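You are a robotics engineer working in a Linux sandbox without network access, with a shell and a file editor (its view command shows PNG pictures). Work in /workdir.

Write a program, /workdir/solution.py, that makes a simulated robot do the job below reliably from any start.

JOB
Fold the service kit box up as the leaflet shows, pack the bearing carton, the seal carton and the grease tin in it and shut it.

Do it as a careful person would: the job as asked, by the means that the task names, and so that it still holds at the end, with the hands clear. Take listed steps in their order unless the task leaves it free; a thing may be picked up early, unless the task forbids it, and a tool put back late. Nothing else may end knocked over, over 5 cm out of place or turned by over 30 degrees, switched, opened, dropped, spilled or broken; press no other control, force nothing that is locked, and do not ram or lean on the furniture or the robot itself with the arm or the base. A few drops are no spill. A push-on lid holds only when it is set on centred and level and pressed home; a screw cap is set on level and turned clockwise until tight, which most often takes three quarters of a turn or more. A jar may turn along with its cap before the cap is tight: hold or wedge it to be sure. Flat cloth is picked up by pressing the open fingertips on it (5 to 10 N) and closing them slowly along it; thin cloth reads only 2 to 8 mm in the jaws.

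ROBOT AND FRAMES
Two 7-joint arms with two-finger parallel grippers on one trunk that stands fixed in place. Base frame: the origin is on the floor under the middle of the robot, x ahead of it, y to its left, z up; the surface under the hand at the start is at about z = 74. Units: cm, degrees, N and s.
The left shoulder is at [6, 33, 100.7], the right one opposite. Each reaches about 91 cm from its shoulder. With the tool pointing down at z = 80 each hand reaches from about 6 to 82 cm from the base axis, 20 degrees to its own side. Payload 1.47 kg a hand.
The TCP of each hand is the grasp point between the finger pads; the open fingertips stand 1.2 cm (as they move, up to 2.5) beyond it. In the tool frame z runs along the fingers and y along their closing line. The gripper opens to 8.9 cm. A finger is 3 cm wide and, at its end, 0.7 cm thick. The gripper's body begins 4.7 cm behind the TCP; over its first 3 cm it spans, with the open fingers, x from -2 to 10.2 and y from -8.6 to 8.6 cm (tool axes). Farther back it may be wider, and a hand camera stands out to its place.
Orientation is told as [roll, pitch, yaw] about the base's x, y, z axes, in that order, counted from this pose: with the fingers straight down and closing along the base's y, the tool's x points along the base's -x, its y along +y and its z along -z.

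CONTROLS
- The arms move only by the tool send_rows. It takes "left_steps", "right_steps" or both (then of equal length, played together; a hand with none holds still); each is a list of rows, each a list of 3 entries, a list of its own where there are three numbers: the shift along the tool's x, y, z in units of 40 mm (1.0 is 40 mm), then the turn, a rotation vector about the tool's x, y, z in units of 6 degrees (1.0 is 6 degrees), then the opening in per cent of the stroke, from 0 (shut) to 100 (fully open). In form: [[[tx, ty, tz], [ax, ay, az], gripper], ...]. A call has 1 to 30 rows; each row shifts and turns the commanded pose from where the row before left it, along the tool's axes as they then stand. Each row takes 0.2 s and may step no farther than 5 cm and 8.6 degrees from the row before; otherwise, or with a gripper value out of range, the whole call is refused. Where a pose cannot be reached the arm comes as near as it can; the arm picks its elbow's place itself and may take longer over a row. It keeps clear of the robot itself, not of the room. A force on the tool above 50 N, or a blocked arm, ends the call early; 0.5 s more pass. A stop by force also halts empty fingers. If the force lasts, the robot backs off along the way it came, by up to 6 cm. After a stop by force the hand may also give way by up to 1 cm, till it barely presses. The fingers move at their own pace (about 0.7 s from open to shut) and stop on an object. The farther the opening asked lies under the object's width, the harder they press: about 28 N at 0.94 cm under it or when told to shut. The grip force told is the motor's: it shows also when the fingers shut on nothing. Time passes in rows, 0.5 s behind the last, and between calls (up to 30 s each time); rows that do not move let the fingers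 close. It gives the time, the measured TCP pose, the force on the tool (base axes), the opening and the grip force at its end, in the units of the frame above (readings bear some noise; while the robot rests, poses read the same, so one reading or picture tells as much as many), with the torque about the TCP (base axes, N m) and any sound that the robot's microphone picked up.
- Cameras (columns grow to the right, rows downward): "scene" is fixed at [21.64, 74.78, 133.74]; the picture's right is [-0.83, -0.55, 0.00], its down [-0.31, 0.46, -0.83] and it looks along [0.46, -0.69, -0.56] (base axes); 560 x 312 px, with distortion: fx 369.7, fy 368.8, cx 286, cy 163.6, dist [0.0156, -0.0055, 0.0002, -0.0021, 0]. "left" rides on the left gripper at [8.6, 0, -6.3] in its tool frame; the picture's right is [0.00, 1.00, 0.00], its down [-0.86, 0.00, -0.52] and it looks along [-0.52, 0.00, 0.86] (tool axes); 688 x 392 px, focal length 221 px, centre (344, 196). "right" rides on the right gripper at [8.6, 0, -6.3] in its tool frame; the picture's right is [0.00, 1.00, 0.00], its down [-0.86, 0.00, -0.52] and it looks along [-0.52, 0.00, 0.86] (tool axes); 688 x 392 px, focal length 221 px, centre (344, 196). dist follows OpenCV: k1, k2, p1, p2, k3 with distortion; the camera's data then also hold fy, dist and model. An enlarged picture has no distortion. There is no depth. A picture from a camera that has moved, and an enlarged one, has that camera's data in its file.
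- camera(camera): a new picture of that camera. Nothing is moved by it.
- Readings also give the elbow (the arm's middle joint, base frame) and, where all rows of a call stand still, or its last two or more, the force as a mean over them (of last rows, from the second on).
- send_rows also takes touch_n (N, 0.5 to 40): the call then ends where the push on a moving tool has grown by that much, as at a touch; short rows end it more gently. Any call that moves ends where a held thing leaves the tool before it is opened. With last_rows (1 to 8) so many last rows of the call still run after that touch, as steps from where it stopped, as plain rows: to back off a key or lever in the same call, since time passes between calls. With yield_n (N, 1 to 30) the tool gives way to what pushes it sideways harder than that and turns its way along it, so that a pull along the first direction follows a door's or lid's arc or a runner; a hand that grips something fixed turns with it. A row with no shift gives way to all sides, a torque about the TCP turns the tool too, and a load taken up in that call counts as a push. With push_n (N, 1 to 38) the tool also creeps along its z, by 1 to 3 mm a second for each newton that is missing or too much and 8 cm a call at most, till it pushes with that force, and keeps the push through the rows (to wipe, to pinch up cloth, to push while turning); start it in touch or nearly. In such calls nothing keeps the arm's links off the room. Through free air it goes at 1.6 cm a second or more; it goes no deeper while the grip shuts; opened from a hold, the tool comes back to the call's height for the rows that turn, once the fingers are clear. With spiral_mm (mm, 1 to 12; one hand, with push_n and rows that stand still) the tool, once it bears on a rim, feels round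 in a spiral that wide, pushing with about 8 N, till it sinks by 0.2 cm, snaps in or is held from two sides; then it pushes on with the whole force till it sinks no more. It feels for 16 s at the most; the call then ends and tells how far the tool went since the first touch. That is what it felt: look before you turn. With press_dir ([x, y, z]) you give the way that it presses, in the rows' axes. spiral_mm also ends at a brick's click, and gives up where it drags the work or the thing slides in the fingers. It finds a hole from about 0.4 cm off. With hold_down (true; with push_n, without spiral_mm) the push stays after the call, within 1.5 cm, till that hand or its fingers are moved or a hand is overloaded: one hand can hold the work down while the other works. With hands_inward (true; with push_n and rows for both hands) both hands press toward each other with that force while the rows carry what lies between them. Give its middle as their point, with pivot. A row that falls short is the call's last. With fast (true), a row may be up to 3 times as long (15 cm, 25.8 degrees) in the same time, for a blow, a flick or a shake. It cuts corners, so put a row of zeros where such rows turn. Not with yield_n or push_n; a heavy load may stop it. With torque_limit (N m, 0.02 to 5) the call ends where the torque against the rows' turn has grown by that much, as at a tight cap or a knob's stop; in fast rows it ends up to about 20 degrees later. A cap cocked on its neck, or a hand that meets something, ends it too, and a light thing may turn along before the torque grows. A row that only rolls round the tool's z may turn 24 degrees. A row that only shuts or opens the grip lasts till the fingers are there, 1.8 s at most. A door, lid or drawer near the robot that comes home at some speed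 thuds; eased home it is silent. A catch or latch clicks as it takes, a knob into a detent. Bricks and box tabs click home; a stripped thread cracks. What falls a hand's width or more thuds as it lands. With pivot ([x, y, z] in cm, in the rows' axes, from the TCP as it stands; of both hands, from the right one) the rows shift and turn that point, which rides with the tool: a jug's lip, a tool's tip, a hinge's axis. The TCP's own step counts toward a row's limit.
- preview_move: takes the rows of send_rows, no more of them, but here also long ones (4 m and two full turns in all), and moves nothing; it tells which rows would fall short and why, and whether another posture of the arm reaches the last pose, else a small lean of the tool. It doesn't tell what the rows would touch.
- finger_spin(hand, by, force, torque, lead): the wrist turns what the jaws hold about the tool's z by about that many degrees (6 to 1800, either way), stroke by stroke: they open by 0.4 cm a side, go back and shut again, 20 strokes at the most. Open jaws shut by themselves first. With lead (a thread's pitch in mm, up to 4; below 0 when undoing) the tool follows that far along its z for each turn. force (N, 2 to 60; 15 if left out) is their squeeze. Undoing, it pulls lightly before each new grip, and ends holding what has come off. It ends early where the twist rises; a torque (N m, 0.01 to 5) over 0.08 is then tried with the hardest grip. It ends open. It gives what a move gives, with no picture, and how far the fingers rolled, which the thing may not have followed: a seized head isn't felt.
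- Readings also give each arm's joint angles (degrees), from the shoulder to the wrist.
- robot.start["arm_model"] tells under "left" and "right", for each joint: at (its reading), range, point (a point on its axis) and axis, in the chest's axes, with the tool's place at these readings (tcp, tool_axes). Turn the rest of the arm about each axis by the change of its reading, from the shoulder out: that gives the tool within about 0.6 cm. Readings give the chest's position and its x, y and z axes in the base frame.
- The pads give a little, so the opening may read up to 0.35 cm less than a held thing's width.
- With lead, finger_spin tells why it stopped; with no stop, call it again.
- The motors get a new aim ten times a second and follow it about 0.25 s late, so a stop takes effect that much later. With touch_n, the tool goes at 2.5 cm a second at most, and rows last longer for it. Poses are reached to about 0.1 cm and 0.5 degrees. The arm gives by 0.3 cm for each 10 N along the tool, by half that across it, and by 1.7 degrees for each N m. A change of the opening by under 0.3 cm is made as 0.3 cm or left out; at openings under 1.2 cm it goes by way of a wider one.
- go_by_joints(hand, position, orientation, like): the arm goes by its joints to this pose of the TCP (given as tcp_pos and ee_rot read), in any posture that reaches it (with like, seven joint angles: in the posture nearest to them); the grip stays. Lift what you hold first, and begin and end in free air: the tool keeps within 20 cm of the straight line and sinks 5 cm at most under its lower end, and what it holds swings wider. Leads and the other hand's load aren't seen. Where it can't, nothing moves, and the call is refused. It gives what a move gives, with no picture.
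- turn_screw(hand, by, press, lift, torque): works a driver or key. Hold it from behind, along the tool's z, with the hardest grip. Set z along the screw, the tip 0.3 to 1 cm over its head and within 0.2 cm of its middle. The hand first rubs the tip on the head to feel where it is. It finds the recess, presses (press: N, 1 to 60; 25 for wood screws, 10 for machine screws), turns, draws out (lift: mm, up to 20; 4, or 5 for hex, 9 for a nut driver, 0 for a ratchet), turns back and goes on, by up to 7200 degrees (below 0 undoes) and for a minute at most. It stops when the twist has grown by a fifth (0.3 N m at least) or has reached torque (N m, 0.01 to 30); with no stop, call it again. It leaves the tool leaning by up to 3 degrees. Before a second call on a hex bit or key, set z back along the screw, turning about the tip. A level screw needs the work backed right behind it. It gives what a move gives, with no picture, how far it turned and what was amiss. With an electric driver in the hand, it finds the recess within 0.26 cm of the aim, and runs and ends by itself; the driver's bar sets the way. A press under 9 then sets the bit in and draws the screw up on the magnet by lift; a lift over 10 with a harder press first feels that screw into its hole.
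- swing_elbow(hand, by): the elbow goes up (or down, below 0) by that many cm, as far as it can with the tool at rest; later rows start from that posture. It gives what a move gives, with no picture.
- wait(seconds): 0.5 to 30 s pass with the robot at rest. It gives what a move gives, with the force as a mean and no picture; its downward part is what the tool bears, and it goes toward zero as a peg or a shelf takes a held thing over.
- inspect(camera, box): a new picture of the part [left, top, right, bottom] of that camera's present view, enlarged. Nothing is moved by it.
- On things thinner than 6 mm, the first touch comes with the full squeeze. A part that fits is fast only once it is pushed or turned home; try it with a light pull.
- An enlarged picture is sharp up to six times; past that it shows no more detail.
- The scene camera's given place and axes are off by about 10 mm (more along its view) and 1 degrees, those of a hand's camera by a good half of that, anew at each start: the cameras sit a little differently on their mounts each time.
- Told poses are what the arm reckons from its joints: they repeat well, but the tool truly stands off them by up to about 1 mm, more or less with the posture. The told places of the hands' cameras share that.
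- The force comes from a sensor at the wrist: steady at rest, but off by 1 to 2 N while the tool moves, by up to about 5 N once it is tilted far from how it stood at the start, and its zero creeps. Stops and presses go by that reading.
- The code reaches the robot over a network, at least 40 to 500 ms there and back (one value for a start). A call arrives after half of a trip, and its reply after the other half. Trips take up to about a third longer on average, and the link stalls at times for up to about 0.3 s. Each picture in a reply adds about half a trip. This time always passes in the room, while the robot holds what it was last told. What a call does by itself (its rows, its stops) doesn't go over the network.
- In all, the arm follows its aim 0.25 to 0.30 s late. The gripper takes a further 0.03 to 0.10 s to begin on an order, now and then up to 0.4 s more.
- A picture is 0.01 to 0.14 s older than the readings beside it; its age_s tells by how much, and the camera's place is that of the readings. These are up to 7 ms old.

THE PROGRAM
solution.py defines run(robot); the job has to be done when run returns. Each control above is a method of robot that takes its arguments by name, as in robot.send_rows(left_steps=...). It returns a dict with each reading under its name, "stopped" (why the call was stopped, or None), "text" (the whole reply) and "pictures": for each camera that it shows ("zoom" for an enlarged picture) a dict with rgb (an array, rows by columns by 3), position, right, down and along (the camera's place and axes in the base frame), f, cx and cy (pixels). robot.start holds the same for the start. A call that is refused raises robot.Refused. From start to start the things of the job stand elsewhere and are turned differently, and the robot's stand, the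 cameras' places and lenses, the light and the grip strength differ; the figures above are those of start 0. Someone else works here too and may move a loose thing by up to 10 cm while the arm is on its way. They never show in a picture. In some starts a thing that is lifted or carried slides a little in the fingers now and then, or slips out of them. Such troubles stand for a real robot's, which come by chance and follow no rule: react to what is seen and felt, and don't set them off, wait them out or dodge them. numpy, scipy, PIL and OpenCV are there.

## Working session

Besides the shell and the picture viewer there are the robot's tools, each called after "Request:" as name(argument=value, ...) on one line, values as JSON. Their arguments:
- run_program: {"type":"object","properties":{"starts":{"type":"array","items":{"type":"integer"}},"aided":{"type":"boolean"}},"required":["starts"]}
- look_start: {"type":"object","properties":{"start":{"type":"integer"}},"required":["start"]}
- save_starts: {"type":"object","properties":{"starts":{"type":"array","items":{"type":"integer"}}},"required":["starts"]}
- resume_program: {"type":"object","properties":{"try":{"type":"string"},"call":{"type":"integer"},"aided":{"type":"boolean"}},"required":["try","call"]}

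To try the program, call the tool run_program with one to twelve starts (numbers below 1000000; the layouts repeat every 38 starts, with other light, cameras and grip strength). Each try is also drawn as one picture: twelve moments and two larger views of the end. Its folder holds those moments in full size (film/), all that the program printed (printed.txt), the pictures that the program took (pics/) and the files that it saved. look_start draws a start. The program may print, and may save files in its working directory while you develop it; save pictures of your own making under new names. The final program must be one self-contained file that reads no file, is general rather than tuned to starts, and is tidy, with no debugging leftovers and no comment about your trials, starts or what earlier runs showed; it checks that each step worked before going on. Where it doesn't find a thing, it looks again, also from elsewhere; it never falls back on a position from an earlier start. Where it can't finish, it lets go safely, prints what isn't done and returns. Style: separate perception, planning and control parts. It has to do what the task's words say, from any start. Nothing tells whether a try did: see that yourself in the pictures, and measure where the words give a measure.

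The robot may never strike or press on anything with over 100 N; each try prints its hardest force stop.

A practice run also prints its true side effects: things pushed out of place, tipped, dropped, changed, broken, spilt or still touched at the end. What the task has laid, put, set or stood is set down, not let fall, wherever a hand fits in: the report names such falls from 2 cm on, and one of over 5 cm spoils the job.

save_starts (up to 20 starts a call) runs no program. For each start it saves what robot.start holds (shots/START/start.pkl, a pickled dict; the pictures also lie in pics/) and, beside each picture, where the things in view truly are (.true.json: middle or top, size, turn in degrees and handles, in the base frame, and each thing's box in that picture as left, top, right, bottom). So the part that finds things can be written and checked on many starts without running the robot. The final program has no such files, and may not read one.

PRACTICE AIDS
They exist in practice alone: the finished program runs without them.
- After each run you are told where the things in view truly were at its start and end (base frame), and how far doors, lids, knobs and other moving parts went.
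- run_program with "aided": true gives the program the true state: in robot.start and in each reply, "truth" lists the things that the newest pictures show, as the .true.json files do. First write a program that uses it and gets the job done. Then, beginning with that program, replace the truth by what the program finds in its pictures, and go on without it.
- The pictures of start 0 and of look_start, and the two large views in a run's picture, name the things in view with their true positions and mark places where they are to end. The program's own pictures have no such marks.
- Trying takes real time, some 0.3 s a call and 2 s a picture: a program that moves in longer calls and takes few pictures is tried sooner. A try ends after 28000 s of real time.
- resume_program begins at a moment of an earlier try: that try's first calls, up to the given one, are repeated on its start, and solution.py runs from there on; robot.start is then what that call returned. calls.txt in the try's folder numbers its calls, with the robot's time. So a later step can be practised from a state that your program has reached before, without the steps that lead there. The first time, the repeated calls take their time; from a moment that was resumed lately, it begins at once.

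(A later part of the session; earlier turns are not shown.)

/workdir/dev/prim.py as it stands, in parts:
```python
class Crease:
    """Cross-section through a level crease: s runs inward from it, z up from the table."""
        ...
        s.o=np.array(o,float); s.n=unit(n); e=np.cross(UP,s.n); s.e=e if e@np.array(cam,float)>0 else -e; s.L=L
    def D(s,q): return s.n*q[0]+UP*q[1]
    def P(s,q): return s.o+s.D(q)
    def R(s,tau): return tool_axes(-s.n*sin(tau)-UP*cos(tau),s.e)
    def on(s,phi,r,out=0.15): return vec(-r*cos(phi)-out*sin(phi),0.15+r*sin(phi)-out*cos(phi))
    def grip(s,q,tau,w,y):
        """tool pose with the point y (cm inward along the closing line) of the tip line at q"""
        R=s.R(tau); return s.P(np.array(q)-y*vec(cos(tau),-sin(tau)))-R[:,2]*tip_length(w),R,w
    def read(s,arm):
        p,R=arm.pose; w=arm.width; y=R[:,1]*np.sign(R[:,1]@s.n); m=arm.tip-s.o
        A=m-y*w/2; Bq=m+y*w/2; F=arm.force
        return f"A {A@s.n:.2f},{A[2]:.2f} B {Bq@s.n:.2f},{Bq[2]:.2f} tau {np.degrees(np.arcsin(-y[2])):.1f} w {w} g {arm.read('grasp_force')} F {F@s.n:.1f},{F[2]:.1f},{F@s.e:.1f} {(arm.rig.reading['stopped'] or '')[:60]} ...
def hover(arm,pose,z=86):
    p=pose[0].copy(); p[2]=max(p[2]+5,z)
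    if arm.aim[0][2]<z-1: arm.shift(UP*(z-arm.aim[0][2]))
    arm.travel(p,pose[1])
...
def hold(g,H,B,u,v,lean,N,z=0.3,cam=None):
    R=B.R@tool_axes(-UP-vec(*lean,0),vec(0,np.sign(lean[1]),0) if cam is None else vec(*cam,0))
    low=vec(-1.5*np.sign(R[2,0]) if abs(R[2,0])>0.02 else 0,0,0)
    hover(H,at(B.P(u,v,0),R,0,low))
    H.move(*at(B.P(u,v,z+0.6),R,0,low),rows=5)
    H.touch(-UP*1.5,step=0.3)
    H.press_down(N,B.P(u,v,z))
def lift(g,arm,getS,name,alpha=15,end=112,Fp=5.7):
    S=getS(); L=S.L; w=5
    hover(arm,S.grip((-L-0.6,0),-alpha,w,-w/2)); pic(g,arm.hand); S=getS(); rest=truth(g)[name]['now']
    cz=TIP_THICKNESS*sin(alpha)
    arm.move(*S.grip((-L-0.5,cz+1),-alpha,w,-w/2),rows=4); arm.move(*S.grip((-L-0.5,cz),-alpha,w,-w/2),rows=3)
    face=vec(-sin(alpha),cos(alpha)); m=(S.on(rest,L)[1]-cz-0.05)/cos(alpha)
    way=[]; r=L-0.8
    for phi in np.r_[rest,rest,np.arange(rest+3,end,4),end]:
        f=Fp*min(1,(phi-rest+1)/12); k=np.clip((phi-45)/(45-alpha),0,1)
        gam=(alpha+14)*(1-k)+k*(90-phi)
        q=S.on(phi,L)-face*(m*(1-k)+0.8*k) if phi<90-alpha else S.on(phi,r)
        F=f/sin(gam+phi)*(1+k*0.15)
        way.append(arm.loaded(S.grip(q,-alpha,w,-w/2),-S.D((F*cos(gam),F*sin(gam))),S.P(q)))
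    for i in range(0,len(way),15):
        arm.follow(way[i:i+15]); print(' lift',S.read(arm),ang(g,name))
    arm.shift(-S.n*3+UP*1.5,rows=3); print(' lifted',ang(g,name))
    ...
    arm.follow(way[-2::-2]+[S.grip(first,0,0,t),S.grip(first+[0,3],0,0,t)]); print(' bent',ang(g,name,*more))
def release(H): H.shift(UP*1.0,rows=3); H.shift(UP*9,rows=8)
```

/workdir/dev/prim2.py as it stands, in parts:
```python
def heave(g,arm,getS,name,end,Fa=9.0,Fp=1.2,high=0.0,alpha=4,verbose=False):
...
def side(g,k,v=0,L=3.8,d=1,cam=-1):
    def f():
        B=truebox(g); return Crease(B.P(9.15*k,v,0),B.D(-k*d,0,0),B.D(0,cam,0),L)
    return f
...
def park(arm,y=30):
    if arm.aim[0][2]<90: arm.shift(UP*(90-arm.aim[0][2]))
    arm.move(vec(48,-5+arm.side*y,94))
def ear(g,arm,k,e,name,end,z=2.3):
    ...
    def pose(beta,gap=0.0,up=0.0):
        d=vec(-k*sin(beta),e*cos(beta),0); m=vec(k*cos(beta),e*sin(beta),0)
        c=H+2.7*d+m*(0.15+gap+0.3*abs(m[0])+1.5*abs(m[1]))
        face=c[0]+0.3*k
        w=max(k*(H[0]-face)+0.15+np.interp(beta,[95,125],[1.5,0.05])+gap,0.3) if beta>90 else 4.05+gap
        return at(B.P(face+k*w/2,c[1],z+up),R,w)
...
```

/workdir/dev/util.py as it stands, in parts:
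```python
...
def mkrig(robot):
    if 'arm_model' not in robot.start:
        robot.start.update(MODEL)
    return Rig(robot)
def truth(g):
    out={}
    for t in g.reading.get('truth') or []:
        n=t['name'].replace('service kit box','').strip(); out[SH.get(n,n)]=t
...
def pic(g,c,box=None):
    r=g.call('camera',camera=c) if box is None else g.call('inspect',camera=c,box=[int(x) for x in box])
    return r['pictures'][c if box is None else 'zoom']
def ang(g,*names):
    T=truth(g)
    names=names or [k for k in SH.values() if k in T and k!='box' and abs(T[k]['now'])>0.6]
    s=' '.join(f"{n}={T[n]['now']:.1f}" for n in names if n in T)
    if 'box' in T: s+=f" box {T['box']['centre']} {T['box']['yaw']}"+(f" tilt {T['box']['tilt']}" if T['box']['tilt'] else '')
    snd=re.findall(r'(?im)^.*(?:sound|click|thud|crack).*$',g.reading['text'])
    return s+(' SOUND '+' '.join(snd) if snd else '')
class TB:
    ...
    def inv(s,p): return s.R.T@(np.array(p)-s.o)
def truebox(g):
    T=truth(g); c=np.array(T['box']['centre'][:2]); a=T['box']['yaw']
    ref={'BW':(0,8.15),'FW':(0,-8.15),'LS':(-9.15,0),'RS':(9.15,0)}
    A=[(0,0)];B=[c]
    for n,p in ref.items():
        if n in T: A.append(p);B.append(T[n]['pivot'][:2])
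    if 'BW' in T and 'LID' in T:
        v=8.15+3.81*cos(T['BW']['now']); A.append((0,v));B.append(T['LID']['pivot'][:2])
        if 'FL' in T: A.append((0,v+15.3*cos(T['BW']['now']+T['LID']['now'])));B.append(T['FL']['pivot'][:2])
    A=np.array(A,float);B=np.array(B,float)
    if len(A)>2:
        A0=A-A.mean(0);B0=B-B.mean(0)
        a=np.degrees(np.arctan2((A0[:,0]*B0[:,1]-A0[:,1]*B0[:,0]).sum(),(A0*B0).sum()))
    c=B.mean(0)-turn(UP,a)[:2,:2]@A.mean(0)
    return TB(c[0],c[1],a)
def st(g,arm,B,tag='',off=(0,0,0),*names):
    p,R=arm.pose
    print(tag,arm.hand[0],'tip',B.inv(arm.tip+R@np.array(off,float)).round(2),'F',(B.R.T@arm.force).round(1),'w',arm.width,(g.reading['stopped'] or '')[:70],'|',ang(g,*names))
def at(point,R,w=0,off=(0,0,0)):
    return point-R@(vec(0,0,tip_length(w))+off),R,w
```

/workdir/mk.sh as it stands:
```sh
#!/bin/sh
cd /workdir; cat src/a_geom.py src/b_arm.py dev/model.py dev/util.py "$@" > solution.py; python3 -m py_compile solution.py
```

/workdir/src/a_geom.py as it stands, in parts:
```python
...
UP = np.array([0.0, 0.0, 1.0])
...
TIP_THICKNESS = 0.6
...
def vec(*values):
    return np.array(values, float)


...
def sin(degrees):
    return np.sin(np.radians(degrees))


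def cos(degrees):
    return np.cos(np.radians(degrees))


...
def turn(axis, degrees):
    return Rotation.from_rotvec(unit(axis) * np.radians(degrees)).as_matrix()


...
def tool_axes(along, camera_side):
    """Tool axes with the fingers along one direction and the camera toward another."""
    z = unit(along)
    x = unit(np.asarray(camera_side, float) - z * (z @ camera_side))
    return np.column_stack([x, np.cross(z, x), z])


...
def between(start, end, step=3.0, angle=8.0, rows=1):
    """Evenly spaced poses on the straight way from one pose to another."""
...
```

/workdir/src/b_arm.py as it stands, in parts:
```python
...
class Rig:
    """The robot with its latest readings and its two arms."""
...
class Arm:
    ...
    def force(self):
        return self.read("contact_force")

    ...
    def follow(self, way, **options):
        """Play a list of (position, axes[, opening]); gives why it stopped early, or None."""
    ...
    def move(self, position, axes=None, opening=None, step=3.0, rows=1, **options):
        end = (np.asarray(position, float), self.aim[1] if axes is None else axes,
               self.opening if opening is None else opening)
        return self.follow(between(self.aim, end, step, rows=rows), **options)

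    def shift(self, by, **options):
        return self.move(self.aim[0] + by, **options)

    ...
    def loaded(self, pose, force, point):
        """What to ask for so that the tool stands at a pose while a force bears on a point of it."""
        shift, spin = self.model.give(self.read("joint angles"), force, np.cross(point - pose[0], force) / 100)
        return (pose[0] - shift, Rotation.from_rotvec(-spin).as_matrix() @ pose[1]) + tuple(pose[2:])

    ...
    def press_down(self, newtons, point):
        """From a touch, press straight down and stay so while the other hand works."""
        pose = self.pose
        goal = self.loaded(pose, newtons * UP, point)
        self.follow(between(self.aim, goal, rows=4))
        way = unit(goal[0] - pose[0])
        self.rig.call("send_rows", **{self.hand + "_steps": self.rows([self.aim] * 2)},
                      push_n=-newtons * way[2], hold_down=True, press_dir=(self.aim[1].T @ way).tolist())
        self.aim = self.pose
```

```bash
cd /workdir && python3 - <<'EOF'
s=open('dev/util.py').read()
s=s.replace("""    return Rig(robot)
def truth(g):
    out={}
""","""    g=Rig(robot); plain=g.call
    def call(c,**k):
        r=plain(c,**k); seen(g); return r
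    g.call=call; seen(g); return g
CACHE={}
def seen(g):
    CACHE.update(fresh(g))
def truth(g): return CACHE
def fresh(g):
    out={}
""")
s=s.replace("def truebox(g):\n    T=truth(g);","def truebox(g):\n    T=fresh(g); T=T if 'box' in T else truth(g);")
s=s.replace("    T=truth(g)\n    names=names or","    T=fresh(g)\n    names=names or")
open('dev/util.py','w').write(s)
s=open('src/b_arm.py').read()
s=s.replace("""        pose = self.pose
        goal = self.loaded(""","""        pose = self.touched = self.pose
        goal = self.loaded(""")
s+='''
    def let_up(self):
        """Take the pressure off the way it was put on, so that nothing is dragged, and rise."""
        position, axes = self.touched
        self.follow(between(self.aim, (position, axes), rows=4) + [(position + UP * z, axes) for z in (0.3, 1, 3, 6, 9)])
'''
open('src/b_arm.py','w').write(s)
s=open('dev/prim.py').read()
s=s.replace("def release(H): H.shift(UP*1.0,rows=3); H.shift(UP*9,rows=8)","def release(H):\n    if hasattr(H,'touched'): H.let_up()\n    else: H.shift(UP*1.0,rows=3); H.shift(UP*9,rows=8)")
s=s.replace("""    arm.move(*S.grip((-L-0.5,cz+1),-alpha,w,-w/2),rows=4); arm.move(*S.grip((-L-0.5,cz),-alpha,w,-w/2),rows=3)
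    face=vec(-sin(alpha),cos(alpha)); m=(S.on(rest,L)[1]-cz-0.05)/cos(alpha)
""","""    face=vec(-sin(alpha),cos(alpha)); m=min(1.0,(S.on(rest,L)[1]-cz-0.05)/cos(alpha)); q=S.on(rest,L)-face*m-vec(0.7,0)
    arm.move(*S.grip(q+[0,1.5],-alpha,w,-w/2),rows=4); arm.move(*S.grip(q,-alpha,w,-w/2),rows=3)
""")
open('dev/prim.py','w').write(s)
EOF
cat >> dev/prim2.py <<'EOF'
def front(g,L=8.15):
    def f():
        B=truebox(g); return Crease(B.P(0,-8.15,0),B.D(0,1,0),B.D(1,0,0),L)
    return f
FR=('FW','WT','IW','LS','RS','LFE','RFE')
def hook(g,arm,getS,gamma=25):
    S=getS(); rest=truth(g)['FW']['now']; t=TIP_THICKNESS; r=3.4
    first=S.on(rest,7.3)-vec(1.2,0)
    arm.shift(UP*3,opening=0,rows=4); arm.move(*S.grip(first+[0,3],0,0,t)); arm.move(*S.grip(first,0,0,t))
    pts=[(S.on(p,7.3),(0,0)) for p in np.r_[np.arange(rest,90,8),90]]
    pts+=[(vec(0,3.82)+S.on(90+a,r+0.2),5*vec(cos(a),-sin(a))) for a in np.arange(8,90+gamma+1,8)]
    way=[arm.loaded(S.grip(q,0,0,t),-S.D(f),S.P(q)) for q,f in pts]
    for i in range(0,len(way),4):
        arm.follow(way[i:i+4]); print(' hook',S.read(arm),ang(g,*FR)[:75])
    arm.follow(way[-2::-2]+[S.grip(first,0,0,t),S.grip(first+[0,3],0,0,t)]); print(' hooked',ang(g,*FR))
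EOF
cat > dev/f5.py <<'EOF'
def run(robot):
    g=mkrig(robot); F,K=g.arms['right'],g.arms['left']
    pic(g,'scene')
    ear(g,K,-1,1,'LBE',162); park(K); release(F); park(F); pic(g,'scene')
    hold(g,K,truebox(g),0,2.0,(0,0.4),30); st(g,K,truebox(g),'hold')
    heave(g,F,front(g),'FW',45,Fa=9,Fp=3.1,verbose=True)
    lift(g,F,front(g),'FW',alpha=15,end=88,Fp=2)
    hook(g,F,front(g)); pic(g,'right')
EOF
sed -i "s/    if 'box' in T: s+=/    if 'box' in T and names!=FR: s+=/" dev/util.py
./mk.sh dev/prim.py dev/prim2.py dev/f5.py; tail -2 runs/038_start33/calls.txt
```

```text
199 360.8 s send_rows
200 360.9 s camera
```

Request:
resume_program(try="038_start33", call=200, aided=true)

```text
start 33: the program crashed; ended at 361 s after 1 calls; force stops 0; side effects: kit box is still touched; picture: runs/039_start33/film.png
truly, at the start (base frame, cm): service kit box middle [53.2, -4.5, 74.1], turned -7.0 degrees; bearing carton middle [48.8, -34.0, 74.8], turned 114.0 degrees; service kit box inside top [53.3, -4.3, 74.3], turned -7.0 degrees; seal carton middle [58.8, -47.4, 74.8], turned 176.0 degrees; grease tin middle [73.7, 26.6, 74.9], turned 94.0 degrees; service kit box left back ear middle [43.5, 6.8, 74.1], turned to 0.0 degrees (shut 90.0, open 0.0); service kit box left lid wing middle [45.5, 16.5, 74.1], turned to 0.0 degrees (shut 90.0, open 0.0); service kit box left side middle [42.3, -3.1, 74.1], turned to 0.0 degrees (shut 90.0, open 0.0); service kit box back wall middle [54.4, 5.6, 74.1], turned to -0.0 degrees (shut 90.0, open 0.0); service kit box lid middle [55.6, 15.0, 74.1], turned to 0.0 degrees (shut 90.0, open 0.0); service kit box left front ear middle [41.1, -13.2, 74.1], turned to 0.0 degrees (shut 90.0, open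 0.0); service kit box inner wall middle [51.5, -18.9, 74.1], turned to 0.0 degrees (shut 90.0, open 0.0); service kit box wall top middle [51.8, -16.7, 74.1], turned to 0.0 degrees (shut 90.0, open 0.0); service kit box front wall middle [52.1, -14.5, 74.1], turned to -0.0 degrees (shut 90.0, open 0.0); service kit box lid flap middle [56.6, 24.1, 74.1], turned to 0.0 degrees (shut 90.0, open 0.0); service kit box right lid wing middle [65.7, 14.1, 74.1], turned to 0.0 degrees (shut 90.0, open 0.0)
truly, at the end (base frame, cm): service kit box middle [50.4, -4.9, 74.1], turned -9.0 degrees; bearing carton middle [48.8, -34.0, 74.8], turned 114.0 degrees; service kit box inside top [50.5, -4.7, 74.3], turned -9.0 degrees; seal carton middle [58.8, -47.4, 74.8], turned 176.0 degrees; grease tin middle [73.7, 26.6, 74.9], turned 94.0 degrees; service kit box right back ear middle [58.9, 1.9, 76.4], turned to 85.3 degrees (shut 90.0, open 0.0); service kit box front wall middle [48.9, -14.9, 74.2], turned to 0.2 degrees (shut 90.0, open 0.0); service kit box left front ear middle [42.3, -11.6, 76.3], turned to 90.1 degrees (shut 90.0, open 0.0); service kit box right front ear middle [56.3, -13.8, 76.4], turned to 88.6 degrees (shut 90.0, open 0.0); service kit box left side middle [41.2, -3.5, 76.1], turned to 83.0 degrees (shut 90.0, open 0.0); service kit box right side middle [59.8, -6.3, 76.0], turned to 80.1 degrees (shut 90.0, open 0.0); service kit box wall top middle [48.6, -17.1, 74.2], turned to -0.0 degrees (shut 90.0, open 0.0); service kit box back wall middle [52.0, 5.1, 74.2], turned to 0.0 degrees (shut 90.0, open 0.0); service kit box inner wall middle [48.2, -19.2, 74.2], turned to -0.0 degrees (shut 90.0, open 0.0); service kit box right lid wing middle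 [63.4, 13.2, 74.7], turned to 21.6 degrees (shut 90.0, open 0.0); service kit box lid middle [53.4, 14.5, 74.2], turned to -0.0 degrees (shut 90.0, open 0.0)
truly, parts that move: service kit box left back ear turns from 90 (shut) to 0 (open) degrees: 0 at the start, -78 to 1.4 on the way, -37.8 at the end; service kit box left lid wing turns from 90 (shut) to 0 (open) degrees: 0 at the start, 0 to 7.8 on the way, 7.8 at the end; service kit box left side turns from 90 (shut) to 0 (open) degrees: 0 at the start, 0 to 161.2 on the way, 83 at the end; service kit box back wall turns from 90 (shut) to 0 (open) degrees: -0 at the start, -0.8 to -0 on the way, 0 at the end; service kit box lid turns from 90 (shut) to 0 (open) degrees: 0 at the start, 0 to 0.6 on the way, -0 at the end; service kit box left front ear turns from 90 (shut) to 0 (open) degrees: 0 at the start, -78.1 to 172 on the way, 90.1 at the end; service kit box inner wall turns from 90 (shut) to 0 (open) degrees: 0 at the start, 0 to 0 on the way, -0 at the end; service kit box wall top turns from 90 (shut) to 0 (open) degrees: 0 at the start, 0 to 0 on the way, -0 at the end
Traceback (most recent call last):
  File "solution.py", line 457, in run
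    ear(g,K,-1,1,'LBE',162); park(K); release(F); park(F); pic(g,'scene')
    ~~~^^^^^^^^^^^^^^^^^^^^
  File "solution.py", line 426, in ear
    B=truebox(g); rest=truth(g)[name]['now']; R=tool_axes(-UP,B.D(0,e,0)); H=vec(9.15*k,7.82*e,z)
                       ~~~~~~~~^^^^^^
KeyError: 'LBE'
```

```bash
cd /workdir && sed -i "s/^    pic(g,'scene')$/    CACHE['LBE']={'now':-38}; pic(g,'scene')/" dev/f5.py && ./mk.sh dev/prim.py dev/prim2.py dev/f5.py && grep -n "CACHE\['LBE'\]" solution.py
```

```text
456:    CACHE['LBE']={'now':-38}; pic(g,'scene')
```

Request:
resume_program(try="038_start33", call=200, aided=true)

```text
start 33: the program ran to its end; ended at 425 s after 40 calls; force stops 0; side effects: kit box is still touched; picture: runs/040_start33/film.png
truly, at the start (base frame, cm): service kit box middle [53.2, -4.5, 74.1], turned -7.0 degrees; bearing carton middle [48.8, -34.0, 74.8], turned 114.0 degrees; service kit box inside top [53.3, -4.3, 74.3], turned -7.0 degrees; seal carton middle [58.8, -47.4, 74.8], turned 176.0 degrees; grease tin middle [73.7, 26.6, 74.9], turned 94.0 degrees; service kit box left back ear middle [43.5, 6.8, 74.1], turned to 0.0 degrees (shut 90.0, open 0.0); service kit box left lid wing middle [45.5, 16.5, 74.1], turned to 0.0 degrees (shut 90.0, open 0.0); service kit box left side middle [42.3, -3.1, 74.1], turned to 0.0 degrees (shut 90.0, open 0.0); service kit box back wall middle [54.4, 5.6, 74.1], turned to -0.0 degrees (shut 90.0, open 0.0); service kit box lid middle [55.6, 15.0, 74.1], turned to 0.0 degrees (shut 90.0, open 0.0); service kit box left front ear middle [41.1, -13.2, 74.1], turned to 0.0 degrees (shut 90.0, open 0.0); service kit box inner wall middle [51.5, -18.9, 74.1],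 turned to 0.0 degrees (shut 90.0, open 0.0); service kit box wall top middle [51.8, -16.7, 74.1], turned to 0.0 degrees (shut 90.0, open 0.0); service kit box front wall middle [52.1, -14.5, 74.1], turned to -0.0 degrees (shut 90.0, open 0.0); service kit box lid flap middle [56.6, 24.1, 74.1], turned to 0.0 degrees (shut 90.0, open 0.0); service kit box right lid wing middle [65.7, 14.1, 74.1], turned to 0.0 degrees (shut 90.0, open 0.0)
truly, at the end (base frame, cm): service kit box middle [50.2, -5.0, 74.1], turned -9.0 degrees; bearing carton middle [48.8, -34.0, 74.8], turned 114.0 degrees; service kit box inside top [50.2, -4.8, 74.3], turned -9.0 degrees; seal carton middle [58.8, -47.4, 74.8], turned 176.0 degrees; grease tin middle [73.7, 26.6, 74.9], turned 94.0 degrees; service kit box wall top middle [48.3, -17.2, 74.2], turned to -0.4 degrees (shut 90.0, open 0.0); service kit box front wall middle [48.6, -14.9, 74.2], turned to 0.6 degrees (shut 90.0, open 0.0); service kit box inner wall middle [47.9, -19.3, 74.2], turned to -0.5 degrees (shut 90.0, open 0.0); service kit box back wall middle [51.7, 5.0, 74.1], turned to 0.0 degrees (shut 90.0, open 0.0); service kit box left front ear middle [42.0, -11.6, 76.3], turned to 90.1 degrees (shut 90.0, open 0.0); service kit box right front ear middle [56.0, -13.9, 76.4], turned to 88.6 degrees (shut 90.0, open 0.0); service kit box left side middle [40.9, -3.5, 76.0], turned to 81.9 degrees (shut 90.0, open 0.0); service kit box right side middle [59.5, -6.4, 76.0], turned to 80.1 degrees (shut 90.0, open 0.0); service kit box left back ear middle [44.2, 4.1, 76.3], turned to 83.8 degrees (shut 90.0, open 0.0); service kit box right back ear middle [58.7, 1.8, 76.4], turned to 85.3 degrees (shut 90.0, open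 0.0); service kit box lid middle [53.2, 14.4, 74.2], turned to -0.0 degrees (shut 90.0, open 0.0)
truly, parts that move: service kit box left back ear turns from 90 (shut) to 0 (open) degrees: 0 at the start, -37.8 to 163.3 on the way, 83.8 at the end; service kit box left lid wing turns from 90 (shut) to 0 (open) degrees: 0 at the start, 0 to 7.8 on the way, 7.8 at the end; service kit box left side turns from 90 (shut) to 0 (open) degrees: 0 at the start, 0 to 92.2 on the way, 81.9 at the end; service kit box back wall turns from 90 (shut) to 0 (open) degrees: -0 at the start, -0 to -0 on the way, 0 at the end; service kit box lid turns from 90 (shut) to 0 (open) degrees: 0 at the start, 0 to 0 on the way, -0 at the end; service kit box left front ear turns from 90 (shut) to 0 (open) degrees: 0 at the start, 0 to 90.1 on the way, 90.1 at the end; service kit box inner wall turns from 90 (shut) to 0 (open) degrees: 0 at the start, -0.5 to 10.9 on the way, -0.5 at the end; service kit box wall top turns from 90 (shut) to 0 (open) degrees: 0 at the start, -0.4 to 12.4 on the way, -0.4 at the end
 ear l tip [-9.96 10.62  2.37] F [-0.5  0.2 -0.1] w 4.09  | LBE=58.6 LS=90.0 box [50.4, -4.9, 74.1] -9.0
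 ear l tip [-8.5   5.52  2.31] F [-0.4  0.  -0.7] w 1.44  | LBE=163.3 LS=92.2 box [50.5, -4.9, 74.1] -9.0
 eared LBE=83.8 LS=81.9 RS=80.1 box [50.5, -4.9, 74.1] -9.0
hold l tip [-0.07  0.65  0.86] F [ 1.  -1.9 28.4] w 0.0  | LS=81.9 RS=80.1 LFE=90.1 RFE=88.6 LBE=83.8 RBE=85.3 box [50.1, -5.1, 74.1] -9.0
 down A -8.99,0.09 B -3.96,0.42 tau -3.8 w 5.04 g 0.5 F 0.0,2.5,-1.1 
 edge 0.4 0 A -8.14,0.08 B -2.94,0.47 tau -4.3 w 5.21 g 4.5 F -8.7,-0.1,-0.6 
 heave 0 A -8.09,0.32 B -2.97,0.71 tau -4.3 w 5.14 g 4.0 F -7.3,0.0,-0.4  FW=1.5 box
 heave 0.06 A -8.07,0.61 B -2.88,1.00 tau -4.3 w 5.21 g 5.0 F -8.1,-0.1,-0.2  FW=2.4 box
 heave 0.09 A -7.98,1.13 B -2.78,1.52 tau -4.3 w 5.21 g 4.8 F -8.4,0.5,-0.7  FW=4.3 box
 heave 0.11 A -7.85,1.51 B -2.72,1.90 tau -4.3 w 5.14 g 4.0 F -7.4,0.5,-0.5  FW=6.0 box
 heave 0.16 A -7.73,1.96 B -2.54,2.35 tau -4.3 w 5.21 g 4.7 F -8.4,0.9,0.4  FW=7.3 box
 heave 0.18 A -7.58,2.36 B -2.46,2.75 tau -4.3 w 5.14 g 3.5 F -7.2,0.7,-1.0  FW=9.5 box
 heave 0.24 A -7.37,2.85 B -2.24,3.24 tau -4.4 w 5.14 g 4.0 F -7.3,0.8,1.2  FW=11.7 bo
 heave 0.31 A -7.07,3.43 B -1.88,3.82 tau -4.3 w 5.21 g 4.6 F -8.2,1.3,0.7  FW=13.6 bo
 heave 0.34 A -6.33,3.92 B -1.31,4.34 tau -4.8 w 5.04 g 0.1 F 0.3,-0.3,0.5  FW=0.6 box
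LOST 30.0
```

```bash
cd /workdir && cat >> dev/prim2.py <<'EOF'
def tip_up(g,P,arm,name,hinge,inward,k,v,cam,lean=0,end=50,back=24):
    """P pins the panel; arm pinches side k at v and turns the blank about the hinge."""
    B=truebox(g); R=B.R@tool_axes(-UP-vec(0,cam*np.tan(np.radians(lean)),0),vec(0,cam,0))
    grip=B.P(9.15*k,v,1.5+1.5*sin(lean))
    hover(arm,at(grip,R,4)); arm.move(*at(grip+UP*3.5,R,4),rows=4); arm.move(*at(grip,R,4),rows=4)
    arm.move(*at(grip,R,0),rows=5); st(g,arm,B,' pinch',(0,0,0),'LS','RS')
    o=B.P(*hinge,0.15); axis=np.cross(B.D(*inward,0),UP); p0,R0=arm.aim
    def arc(phi):
        T=turn(axis,phi); return o+T@(p0-o),T@R0
    for a,b in ((0,15),(15,32),(32,end),(end,back)):
        arm.follow([arc(x) for x in np.linspace(a,b,9)[1:]]); st(g,arm,B,' tip',(0,0,0),name,'BW','LID')
    release(P)
    arm.follow([arc(x) for x in np.linspace(back,0,9)[1:]]); arm.move(*at(grip,R,4),rows=4); arm.shift(UP*6); print(' tipped',ang(g))
EOF
cat > dev/f6.py <<'EOF'
def run(robot):
    g=mkrig(robot); F,K=g.arms['right'],g.arms['left']
    pic(g,'scene')
    hold(g,F,truebox(g),0,-10.0,(0,-0.5),30); st(g,F,truebox(g),'hold')
    tip_up(g,F,K,'FW',(0,-8.15),(0,1),-1,2,1,lean=20)
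    park(F); pic(g,'scene')
    hold(g,K,truebox(g),0,2.0,(0,0.4),30); st(g,K,truebox(g),'hold')
    lift(g,F,front(g),'FW',alpha=15,end=90,Fp=2)
    hook(g,F,front(g)); pic(g,'right')
EOF
./mk.sh dev/prim.py dev/prim2.py dev/f6.py; grep -n camera runs/040_start33/calls.txt | tail -4
```

```text
200:200 360.9 s camera
201:201 361.1 s camera
215:215 387.5 s camera
222:222 397.5 s camera
```

Request:
resume_program(try="040_start33", call=215, aided=true)

```text
start 33: the program ran to its end; ended at 458 s after 45 calls; force stops 0; side effects: kit box is still touched; picture: runs/041_start33/film.png
truly, at the start (base frame, cm): service kit box middle [53.2, -4.5, 74.1], turned -7.0 degrees; bearing carton middle [48.8, -34.0, 74.8], turned 114.0 degrees; service kit box inside top [53.3, -4.3, 74.3], turned -7.0 degrees; seal carton middle [58.8, -47.4, 74.8], turned 176.0 degrees; grease tin middle [73.7, 26.6, 74.9], turned 94.0 degrees; service kit box left back ear middle [43.5, 6.8, 74.1], turned to 0.0 degrees (shut 90.0, open 0.0); service kit box left lid wing middle [45.5, 16.5, 74.1], turned to 0.0 degrees (shut 90.0, open 0.0); service kit box left side middle [42.3, -3.1, 74.1], turned to 0.0 degrees (shut 90.0, open 0.0); service kit box back wall middle [54.4, 5.6, 74.1], turned to -0.0 degrees (shut 90.0, open 0.0); service kit box lid middle [55.6, 15.0, 74.1], turned to 0.0 degrees (shut 90.0, open 0.0); service kit box left front ear middle [41.1, -13.2, 74.1], turned to 0.0 degrees (shut 90.0, open 0.0); service kit box inner wall middle [51.5, -18.9, 74.1], turned to 0.0 degrees (shut 90.0, open 0.0); service kit box wall top middle [51.8, -16.7, 74.1], turned to 0.0 degrees (shut 90.0, open 0.0); service kit box front wall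 middle [52.1, -14.5, 74.1], turned to -0.0 degrees (shut 90.0, open 0.0); service kit box lid flap middle [56.6, 24.1, 74.1], turned to 0.0 degrees (shut 90.0, open 0.0); service kit box right lid wing middle [65.7, 14.1, 74.1], turned to 0.0 degrees (shut 90.0, open 0.0)
truly, at the end (base frame, cm): service kit box middle [50.7, -5.0, 74.1], turned -9.0 degrees; bearing carton middle [48.8, -34.0, 74.8], turned 114.0 degrees; service kit box inside top [50.7, -4.8, 74.3], turned -9.0 degrees; seal carton middle [58.8, -47.4, 74.8], turned 176.0 degrees; grease tin middle [73.7, 26.6, 74.9], turned 94.0 degrees; service kit box inner wall middle [48.7, -16.6, 78.9], turned to 20.3 degrees (shut 90.0, open 0.0); service kit box wall top middle [48.8, -16.1, 76.8], turned to 21.5 degrees (shut 90.0, open 0.0); service kit box back wall middle [52.3, 5.0, 74.1], turned to 0.0 degrees (shut 90.0, open 0.0); service kit box left side middle [41.3, -3.4, 76.0], turned to 81.1 degrees (shut 90.0, open 0.0); service kit box left back ear middle [44.8, 4.2, 76.3], turned to 83.7 degrees (shut 90.0, open 0.0); service kit box right side middle [60.0, -6.5, 76.0], turned to 80.9 degrees (shut 90.0, open 0.0); service kit box right back ear middle [59.2, 1.8, 76.3], turned to 85.2 degrees (shut 90.0, open 0.0); service kit box front wall middle [49.1, -14.5, 75.3], turned to 37.8 degrees (shut 90.0, open 0.0); service kit box left front ear middle [42.4, -11.5, 76.4], turned to 90.1 degrees (shut 90.0, open 0.0); service kit box right front ear middle [56.4, -13.9, 76.4], turned to 88.7 degrees (shut 90.0, open 0.0); service kit box lid middle [53.9, 14.4, 74.2], turned to -0.0 degrees (shut 90.0, open 0.0)
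truly, parts that move: service kit box left back ear turns from 90 (shut) to 0 (open) degrees: 0 at the start, -37.8 to 163.3 on the way, 83.7 at the end; service kit box left lid wing turns from 90 (shut) to 0 (open) degrees: 0 at the start, 0 to 7.8 on the way, 7.8 at the end; service kit box left side turns from 90 (shut) to 0 (open) degrees: 0 at the start, 0 to 92.2 on the way, 81.1 at the end; service kit box back wall turns from 90 (shut) to 0 (open) degrees: -0 at the start, -1 to -0 on the way, 0 at the end; service kit box lid turns from 90 (shut) to 0 (open) degrees: 0 at the start, 0 to 0 on the way, -0 at the end; service kit box left front ear turns from 90 (shut) to 0 (open) degrees: 0 at the start, 0 to 120.3 on the way, 90.1 at the end; service kit box inner wall turns from 90 (shut) to 0 (open) degrees: 0 at the start, 0 to 52.1 on the way, 20.3 at the end; service kit box wall top turns from 90 (shut) to 0 (open) degrees: 0 at the start, 0 to 57.3 on the way, 21.5 at the end
hold r tip [ 0.06 -8.61  0.92] F [-0.8 -0.9 30.7] w 0.0  | LS=81.9 RS=80.1 LFE=90.1 RFE=88.6 LBE=83.8 RBE=85.3 LW=7.8 box [50.1, -5.1, 74.2] -9.0
 pinch l tip [-9.17  1.93  1.98] F [-2.3 -0.6 -0.1] w 0.32  | LS=90.2 RS=80.1 box [50.1, -5.1, 74.2] -9.0
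 tip l tip [-9.15  1.15  4.51] F [-0.5 -5.  -4.5] w 0.28  | FW=14.9 BW=-0.9 box [50.1, -5.4, 76.2] -9.0 tilt 15
 tip l tip [-9.16 -0.47  6.98] F [-1.1 -3.1 -4. ] w 0.32  | FW=31.4 BW=-0.9 box [50.0, -6.3, 78.4] -9.0 tilt 31
 tip l tip [-9.17 -1.43  7.93] F [-1.6 -0.7 -3.8] w 0.28  | FW=38.8 BW=-0.9 box [49.9, -6.9, 79.3] -9.0 tilt 39
 tip l tip [-9.15  1.28  4.33] F [-2.   0.4 -1.4] w 0.28  | FW=13.5 BW=-1.0 box [50.1, -5.3, 76.0] -9.0 tilt 13
 tipped LS=83.9 RS=80.1 LFE=89.5 RFE=88.1 LBE=83.7 RBE=85.2 FW=13.3 LW=7.8 box [50.6, -4.9, 74.2] -9.0
hold l tip [-0.08  0.74  0.84] F [ 0.1 -0.8 29.8] w 0.0  | LS=83.9 RS=80.1 LFE=89.5 RFE=88.1 LBE=83.7 RBE=85.2 FW=13.3 box [50.6, -5.0, 74.1] -9.0
 lift A -3.28,6.70 B 1.58,8.02 tau -15.2 w 5.04 g 0.8 F -1.3,-1.1,0.3  FW=58.7 box [50.6, -5.0, 74.1] -9.0
 lift A -0.08,7.59 B 4.79,8.90 tau -15.1 w 5.04 g 0.9 F -1.3,0.4,0.7  FW=84.0 box [50.6, -5.0, 74.1] -9.0
 lifted FW=40.0 box [50.6, -5.0, 74.1] -9.0
 hook A -4.00,6.93 B -4.00,6.93 tau -0.1 w 0.0 g 22.1 F -3.4,5.3,-2.1  FW=62.9 WT=7.1 IW=6.7 LS=83.9 RS=80.1 LFE=89.5 RFE=88.1
 hook A -0.77,7.49 B -0.77,7.49 tau 0.0 w 0.0 g 21.5 F -1.6,0.6,-0.2  FW=84.9 WT=5.8 IW=5.0 LS=83.9 RS=80.1 LFE=89.5 RFE=88.3
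 hook A 1.38,7.22 B 1.38,7.22 tau 0.0 w 0.0 g 21.8 F -3.5,3.2,-0.1  FW=93.3 WT=15.4 IW=12.4 LS=82.1 RS=79.6 LFE=120.3 RFE=108.4
 hook A 2.83,5.86 B 2.83,5.86 tau -0.3 w 0.0 g 22.1 F -2.4,6.2,-0.7  FW=94.0 WT=45.0 IW=12.8 LS=80.1 RS=79.3 LFE=119.7 RFE=116.5
 hook A 3.21,4.64 B 3.21,4.64 tau -1.3 w 0.0 g 22.0 F -6.2,19.9,-5.0  FW=93.4 WT=57.3 IW=24.8 LS=80.4 RS=80.4 LFE=109.7 RFE=109.6
 hook A 3.17,4.09 B 3.17,4.09 tau -1.0 w 0.0 g 22.1 F -4.5,27.6,-6.3  FW=92.9 WT=45.9 IW=52.1 LS=80.8 RS=80.8 LFE=106.9 RFE=106.8
 hooked FW=37.8 WT=21.5 IW=20.3 LS=81.1 RS=80.9 LFE=90.1 RFE=88.7
```

```bash
cd /workdir && cat > dev/f7.py <<'EOF'
def squash(g,arm,getS,name,N,r=3.0,dwell=0,fast=False,more=()):
    S=getS(); rest=truth(g)[name]['now']; t=TIP_THICKNESS
    first=S.on(min(rest,85),3.2)-vec(1.0,0)
    hover(arm,S.grip(first,0,0,t),z=82); arm.move(*S.grip(first,0,0,t),rows=4)
    way=[S.grip(S.on(p,np.interp(p,[110,150],[3.2,r])),0,0,t) for p in np.arange(rest,151,8)]
    arm.follow(way); base=arm.aim; log=''
    for i in range(8):
        f=arm.force[2]
        if f>N-2: break
        want=min(N,f+14); tip=arm.tip
        goal=arm.loaded((vec(*base[0][:2],arm.pose[0][2]-(0.25 if f<12 else 0)),base[1]),want*UP,tip)
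        arm.follow(between(arm.aim,goal,rows=4)); log+=f" {arm.force[2]:.0f}N:{truth(g)[name]['now']:.0f}"
    if dwell: g.call('wait',seconds=dwell)
    print(' squash',N,r,dwell,fast,log,S.read(arm),ang(g,name,*more)[:32])
    if fast: arm.follow([S.grip(S.on(115,3.2),0,0,t),S.grip(first,0,0,t),S.grip(first+[0,3],0,0,t)])
    else: arm.follow(between(arm.aim,way[-1],rows=3)+way[::-1]+[S.grip(first,0,0,t),S.grip(first+[0,3],0,0,t)])
    print('   ->',ang(g,name,*more)[:32])
def run(robot):
    g=mkrig(robot); F,K=g.arms['right'],g.arms['left']
    pic(g,'right'); S=side(g,1,-2.5); m=('RFE',)
    squash(g,F,S,'RS',30,more=m)
    squash(g,F,S,'RS',30,fast=True,more=m)
    squash(g,F,S,'RS',30,dwell=20,more=m)
    squash(g,F,S,'RS',42,more=m)
    squash(g,F,S,'RS',42,r=1.8,more=m)
    squash(g,F,S,'RS',42,dwell=20,more=m)
EOF
./mk.sh dev/prim.py dev/prim2.py dev/f7.py; grep -n camera runs/038_start33/calls.txt | tail -9 | tr '\n' ' '
```

```text
105:105 188.7 s camera 134:134 241.8 s camera 141:141 252.1 s camera 154:154 277.1 s camera 165:165 295.8 s camera 173:173 312.4 s camera 181:181 328.2 s camera 188:188 338.7 s camera 200:200 360.9 s camera 
```

Request:
resume_program(try="038_start33", call=165, aided=true)

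```text
start 33: the program ran to its end; ended at 408 s after 43 calls; force stops 0; side effects: kit box is still touched; picture: runs/042_start33/film.png
truly, at the start (base frame, cm): service kit box middle [53.2, -4.5, 74.1], turned -7.0 degrees; bearing carton middle [48.8, -34.0, 74.8], turned 114.0 degrees; service kit box inside top [53.3, -4.3, 74.3], turned -7.0 degrees; seal carton middle [58.8, -47.4, 74.8], turned 176.0 degrees; grease tin middle [73.7, 26.6, 74.9], turned 94.0 degrees; service kit box left back ear middle [43.5, 6.8, 74.1], turned to 0.0 degrees (shut 90.0, open 0.0); service kit box left lid wing middle [45.5, 16.5, 74.1], turned to 0.0 degrees (shut 90.0, open 0.0); service kit box left side middle [42.3, -3.1, 74.1], turned to 0.0 degrees (shut 90.0, open 0.0); service kit box back wall middle [54.4, 5.6, 74.1], turned to -0.0 degrees (shut 90.0, open 0.0); service kit box lid middle [55.6, 15.0, 74.1], turned to 0.0 degrees (shut 90.0, open 0.0); service kit box left front ear middle [41.1, -13.2, 74.1], turned to 0.0 degrees (shut 90.0, open 0.0); service kit box inner wall middle [51.5, -18.9, 74.1], turned to 0.0 degrees (shut 90.0, open 0.0); service kit box wall top middle [51.8, -16.7, 74.1], turned to 0.0 degrees (shut 90.0, open 0.0); service kit box front wall middle [52.1, -14.5, 74.1], turned to -0.0 degrees (shut 90.0, open 0.0); service kit box lid flap middle [56.6, 24.1, 74.1], turned to 0.0 degrees (shut 90.0, open 0.0); service kit box right lid wing middle [65.7, 14.1, 74.1], turned to 0.0 degrees (shut 90.0, open 0.0)
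truly, at the end (base frame, cm): service kit box middle [51.1, -5.3, 74.1], turned -8.0 degrees; bearing carton middle [48.8, -34.0, 74.8], turned 114.0 degrees; service kit box inside top [51.1, -5.1, 74.3], turned -8.0 degrees; seal carton middle [58.8, -47.4, 74.8], turned 176.0 degrees; grease tin middle [73.7, 26.6, 74.9], turned 94.0 degrees; service kit box back wall middle [52.6, 4.7, 74.2], turned to 0.0 degrees (shut 90.0, open 0.0); service kit box right side middle [59.9, -6.6, 76.1], turned to 96.9 degrees (shut 90.0, open 0.0); service kit box right front ear middle [60.2, -16.2, 76.2], turned to -45.4 degrees (shut 90.0, open 0.0); service kit box left side middle [41.8, -3.9, 76.0], turned to 80.8 degrees (shut 90.0, open 0.0); service kit box right back ear middle [62.8, 2.4, 76.2], turned to -45.4 degrees (shut 90.0, open 0.0); service kit box left back ear middle [41.9, 5.7, 75.8], turned to -37.8 degrees (shut 90.0, open 0.0); service kit box front wall middle [49.6, -15.2, 74.2], turned to 0.2 degrees (shut 90.0, open 0.0); service kit box wall top middle [49.3, -17.5, 74.2], turned to -0.0 degrees (shut 90.0, open 0.0); service kit box lid middle [54.0, 14.1, 74.2], turned to -0.0 degrees (shut 90.0, open 0.0); service kit box left front ear middle [38.9, -13.2, 75.8], turned to -37.8 degrees (shut 90.0, open 0.0); service kit box inner wall middle [49.0, -19.6, 74.2], turned to -0.0 degrees (shut 90.0, open 0.0)
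truly, parts that move: service kit box left back ear turns from 90 (shut) to 0 (open) degrees: 0 at the start, -78 to 1.4 on the way, -37.8 at the end; service kit box left lid wing turns from 90 (shut) to 0 (open) degrees: 0 at the start, 0 to 7.7 on the way, 7.7 at the end; service kit box left side turns from 90 (shut) to 0 (open) degrees: 0 at the start, 0 to 161.2 on the way, 80.8 at the end; service kit box back wall turns from 90 (shut) to 0 (open) degrees: -0 at the start, -0.8 to -0 on the way, 0 at the end; service kit box lid turns from 90 (shut) to 0 (open) degrees: 0 at the start, 0 to 0.6 on the way, -0 at the end; service kit box left front ear turns from 90 (shut) to 0 (open) degrees: 0 at the start, -78.1 to 0.2 on the way, -37.8 at the end; service kit box inner wall turns from 90 (shut) to 0 (open) degrees: 0 at the start, 0 to 0 on the way, -0 at the end; service kit box wall top turns from 90 (shut) to 0 (open) degrees: 0 at the start, 0 to 0 on the way, -0 at the end
 squash 30 3.0 0 False  12N:153 24N:160 32N:161 A 2.14,1.08 B 2.14,1.08 tau -0.0 w 0.0 g 20.1 F 3.2,32.3,1.0  RS=161.0 RFE=-78.9 box [51.1, -5
   -> RS=91.5 RFE=-41.2 box [51.1, -5.
 squash 30 3.0 0 True  12N:156 29N:161 A 2.12,1.07 B 2.12,1.07 tau -0.4 w 0.0 g 19.7 F 3.1,28.7,0.9  RS=160.7 RFE=-78.9 box [51.1, -5
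   -> RS=93.3 RFE=-42.4 box [51.1, -5.
 squash 30 3.0 20 False  13N:158 28N:161 A 2.14,1.08 B 2.14,1.08 tau -0.3 w 0.0 g 21.1 F 2.3,28.1,0.6  RS=160.8 RFE=-78.9 box [51.1, -5
   -> RS=96.4 RFE=-45.3 box [51.1, -5.
 squash 42 3.0 0 False  10N:157 28N:161 44N:161 A 1.98,0.99 B 1.98,0.99 tau -0.5 w 0.0 g 20.3 F 3.1,44.4,2.0  RS=161.4 RFE=-78.9 box [51.1, -5
   -> RS=96.5 RFE=-45.4 box [51.1, -5.
 squash 42 1.8 0 False  12N:152 25N:159 40N:160 A 1.11,0.73 B 1.11,0.73 tau -0.3 w 0.0 g 19.7 F 2.6,40.5,0.8  RS=160.4 RFE=-78.4 box [51.1, -5
   -> RS=96.5 RFE=-45.4 box [51.1, -5.
 squash 42 3.0 20 False  12N:158 28N:161 46N:162 A 1.99,1.00 B 1.99,1.00 tau -0.3 w 0.0 g 19.6 F 3.2,44.9,2.2  RS=161.5 RFE=-78.9 box [51.1, -5
   -> RS=96.9 RFE=-45.4 box [51.1, -5.
```

```bash
cd /workdir && sed -n '/^def squash/,/^def run/p' dev/f7.py | head -n -1 >> dev/prim2.py && cat >> dev/prim2.py <<'EOF'
def roll(g,arm,getS):
    S=getS(); T=truth(g); fw,wt,iw=(T[n]['now'] for n in FR[:3])
    def two(a,b):
        d=b-a; return S.grip(a,-np.degrees(np.arctan2(d[1],d[0])),np.linalg.norm(d),-np.linalg.norm(d)/2)
    tilt=58; wide=8.6*vec(cos(tilt),sin(tilt)); a=S.on(fw,3.2)-vec(1.0,0)
    first=two(a,a+wide); back=first[1][:,2]*-7
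    hover(arm,(first[0]+back,first[1]),z=86); arm.move(first[0]+back,*first[1:],rows=4); arm.move(*first,rows=6); print(' at',S.read(arm),ang(g,*FR))
    arm.follow([two(S.on(p,3.2),S.on(p,3.2)+wide) for p in np.linspace(fw,90,9)]); print(' up',S.read(arm),ang(g,*FR))
    def inner(total,r=3.0):
        w=min(90,wt+(total-wt-iw)*0.7); return vec(0,3.97)+0.67*vec(sin(w),cos(w))+S.on(90+total,r)-vec(0,0.15)
    t0=wt+iw-10; a=S.on(90,3.2); b=inner(t0)
    arm.follow(between(arm.aim,two(a,b),rows=6)); print(' in',S.read(arm),ang(g,*FR))
    way=[]
    for total in np.r_[np.arange(t0,176,6),178]:
        b=inner(total); za=np.interp(total,[t0,90,130,150,180],[3.3,2.0,1.6,1.5,b[1]])
        way.append(two(vec(-0.15,min(za,b[1])),b))
    for i in range(0,len(way),4):
        arm.follow(way[i:i+4]); print(' roll',S.read(arm),ang(g,*FR))
    arm.move(*S.grip((0.33,1.0),0,0,0),rows=4); print(' shut',S.read(arm),ang(g,*FR))
    arm.move(*S.grip((0.33,1.0),0,4,0),rows=4); arm.shift(UP*6); print(' rolled',ang(g,*FR))
EOF
python3 - <<'EOF'
s=open('/workdir/dev/util.py').read()
s=s.replace("r=plain(c,**k); seen(g); return r","""r=plain(c,**k); seen(g)
        for l in r['text'].split('\\n'):
            if re.search('(?i)short|near as|clear of|sound|click|thud|crack',l): print('   !!',l[:200])
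        return r""")
s=s.replace("    return s+(' SOUND '+' '.join(snd) if snd else '')","    return s")
open('/workdir/dev/util.py','w').write(s)
EOF
cat > dev/f8.py <<'EOF'
def run(robot):
    g=mkrig(robot); F,K=g.arms['right'],g.arms['left']
    pic(g,'scene'); pic(g,'right'); CACHE.setdefault('LS',{'now':81})
    squash(g,F,side(g,1,-2.5),'RS',28,dwell=15); squash(g,F,side(g,-1,-2.5),'LS',28,dwell=15)
    for n in ('RFE','LFE','RBE','LBE'): CACHE[n]={'now':-45}
    ear(g,F,1,-1,'RFE',160); ear(g,F,-1,-1,'LFE',160)
    park(F); release(K); park(K); pic(g,'scene')
    hold(g,F,truebox(g),0,-3.0,(0,-0.4),20)
    ear(g,K,1,1,'RBE',160); ear(g,K,-1,1,'LBE',160)
    release(F); pic(g,'scene')
    hold(g,F,truebox(g),2,-10.0,(0,-0.6),30)
    tip_up(g,F,K,'FW',(0,-8.15),(0,1),-1,3,1,lean=30)
    park(F); pic(g,'scene')
    hold(g,K,truebox(g),0,4.0,(0,0.4),30); st(g,K,truebox(g),'hold')
    lift(g,F,front(g),'FW',alpha=15,end=90,Fp=2)
    hook(g,F,front(g),gamma=15); pic(g,'right')
    roll(g,F,front(g)); pic(g,'right')
EOF
sed -i "s/^        arm.follow(part); st(g,arm,B,' ear'.*/        arm.follow(part)/" dev/prim2.py
./mk.sh dev/prim.py dev/prim2.py dev/f8.py
```

```text
(no output)
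```

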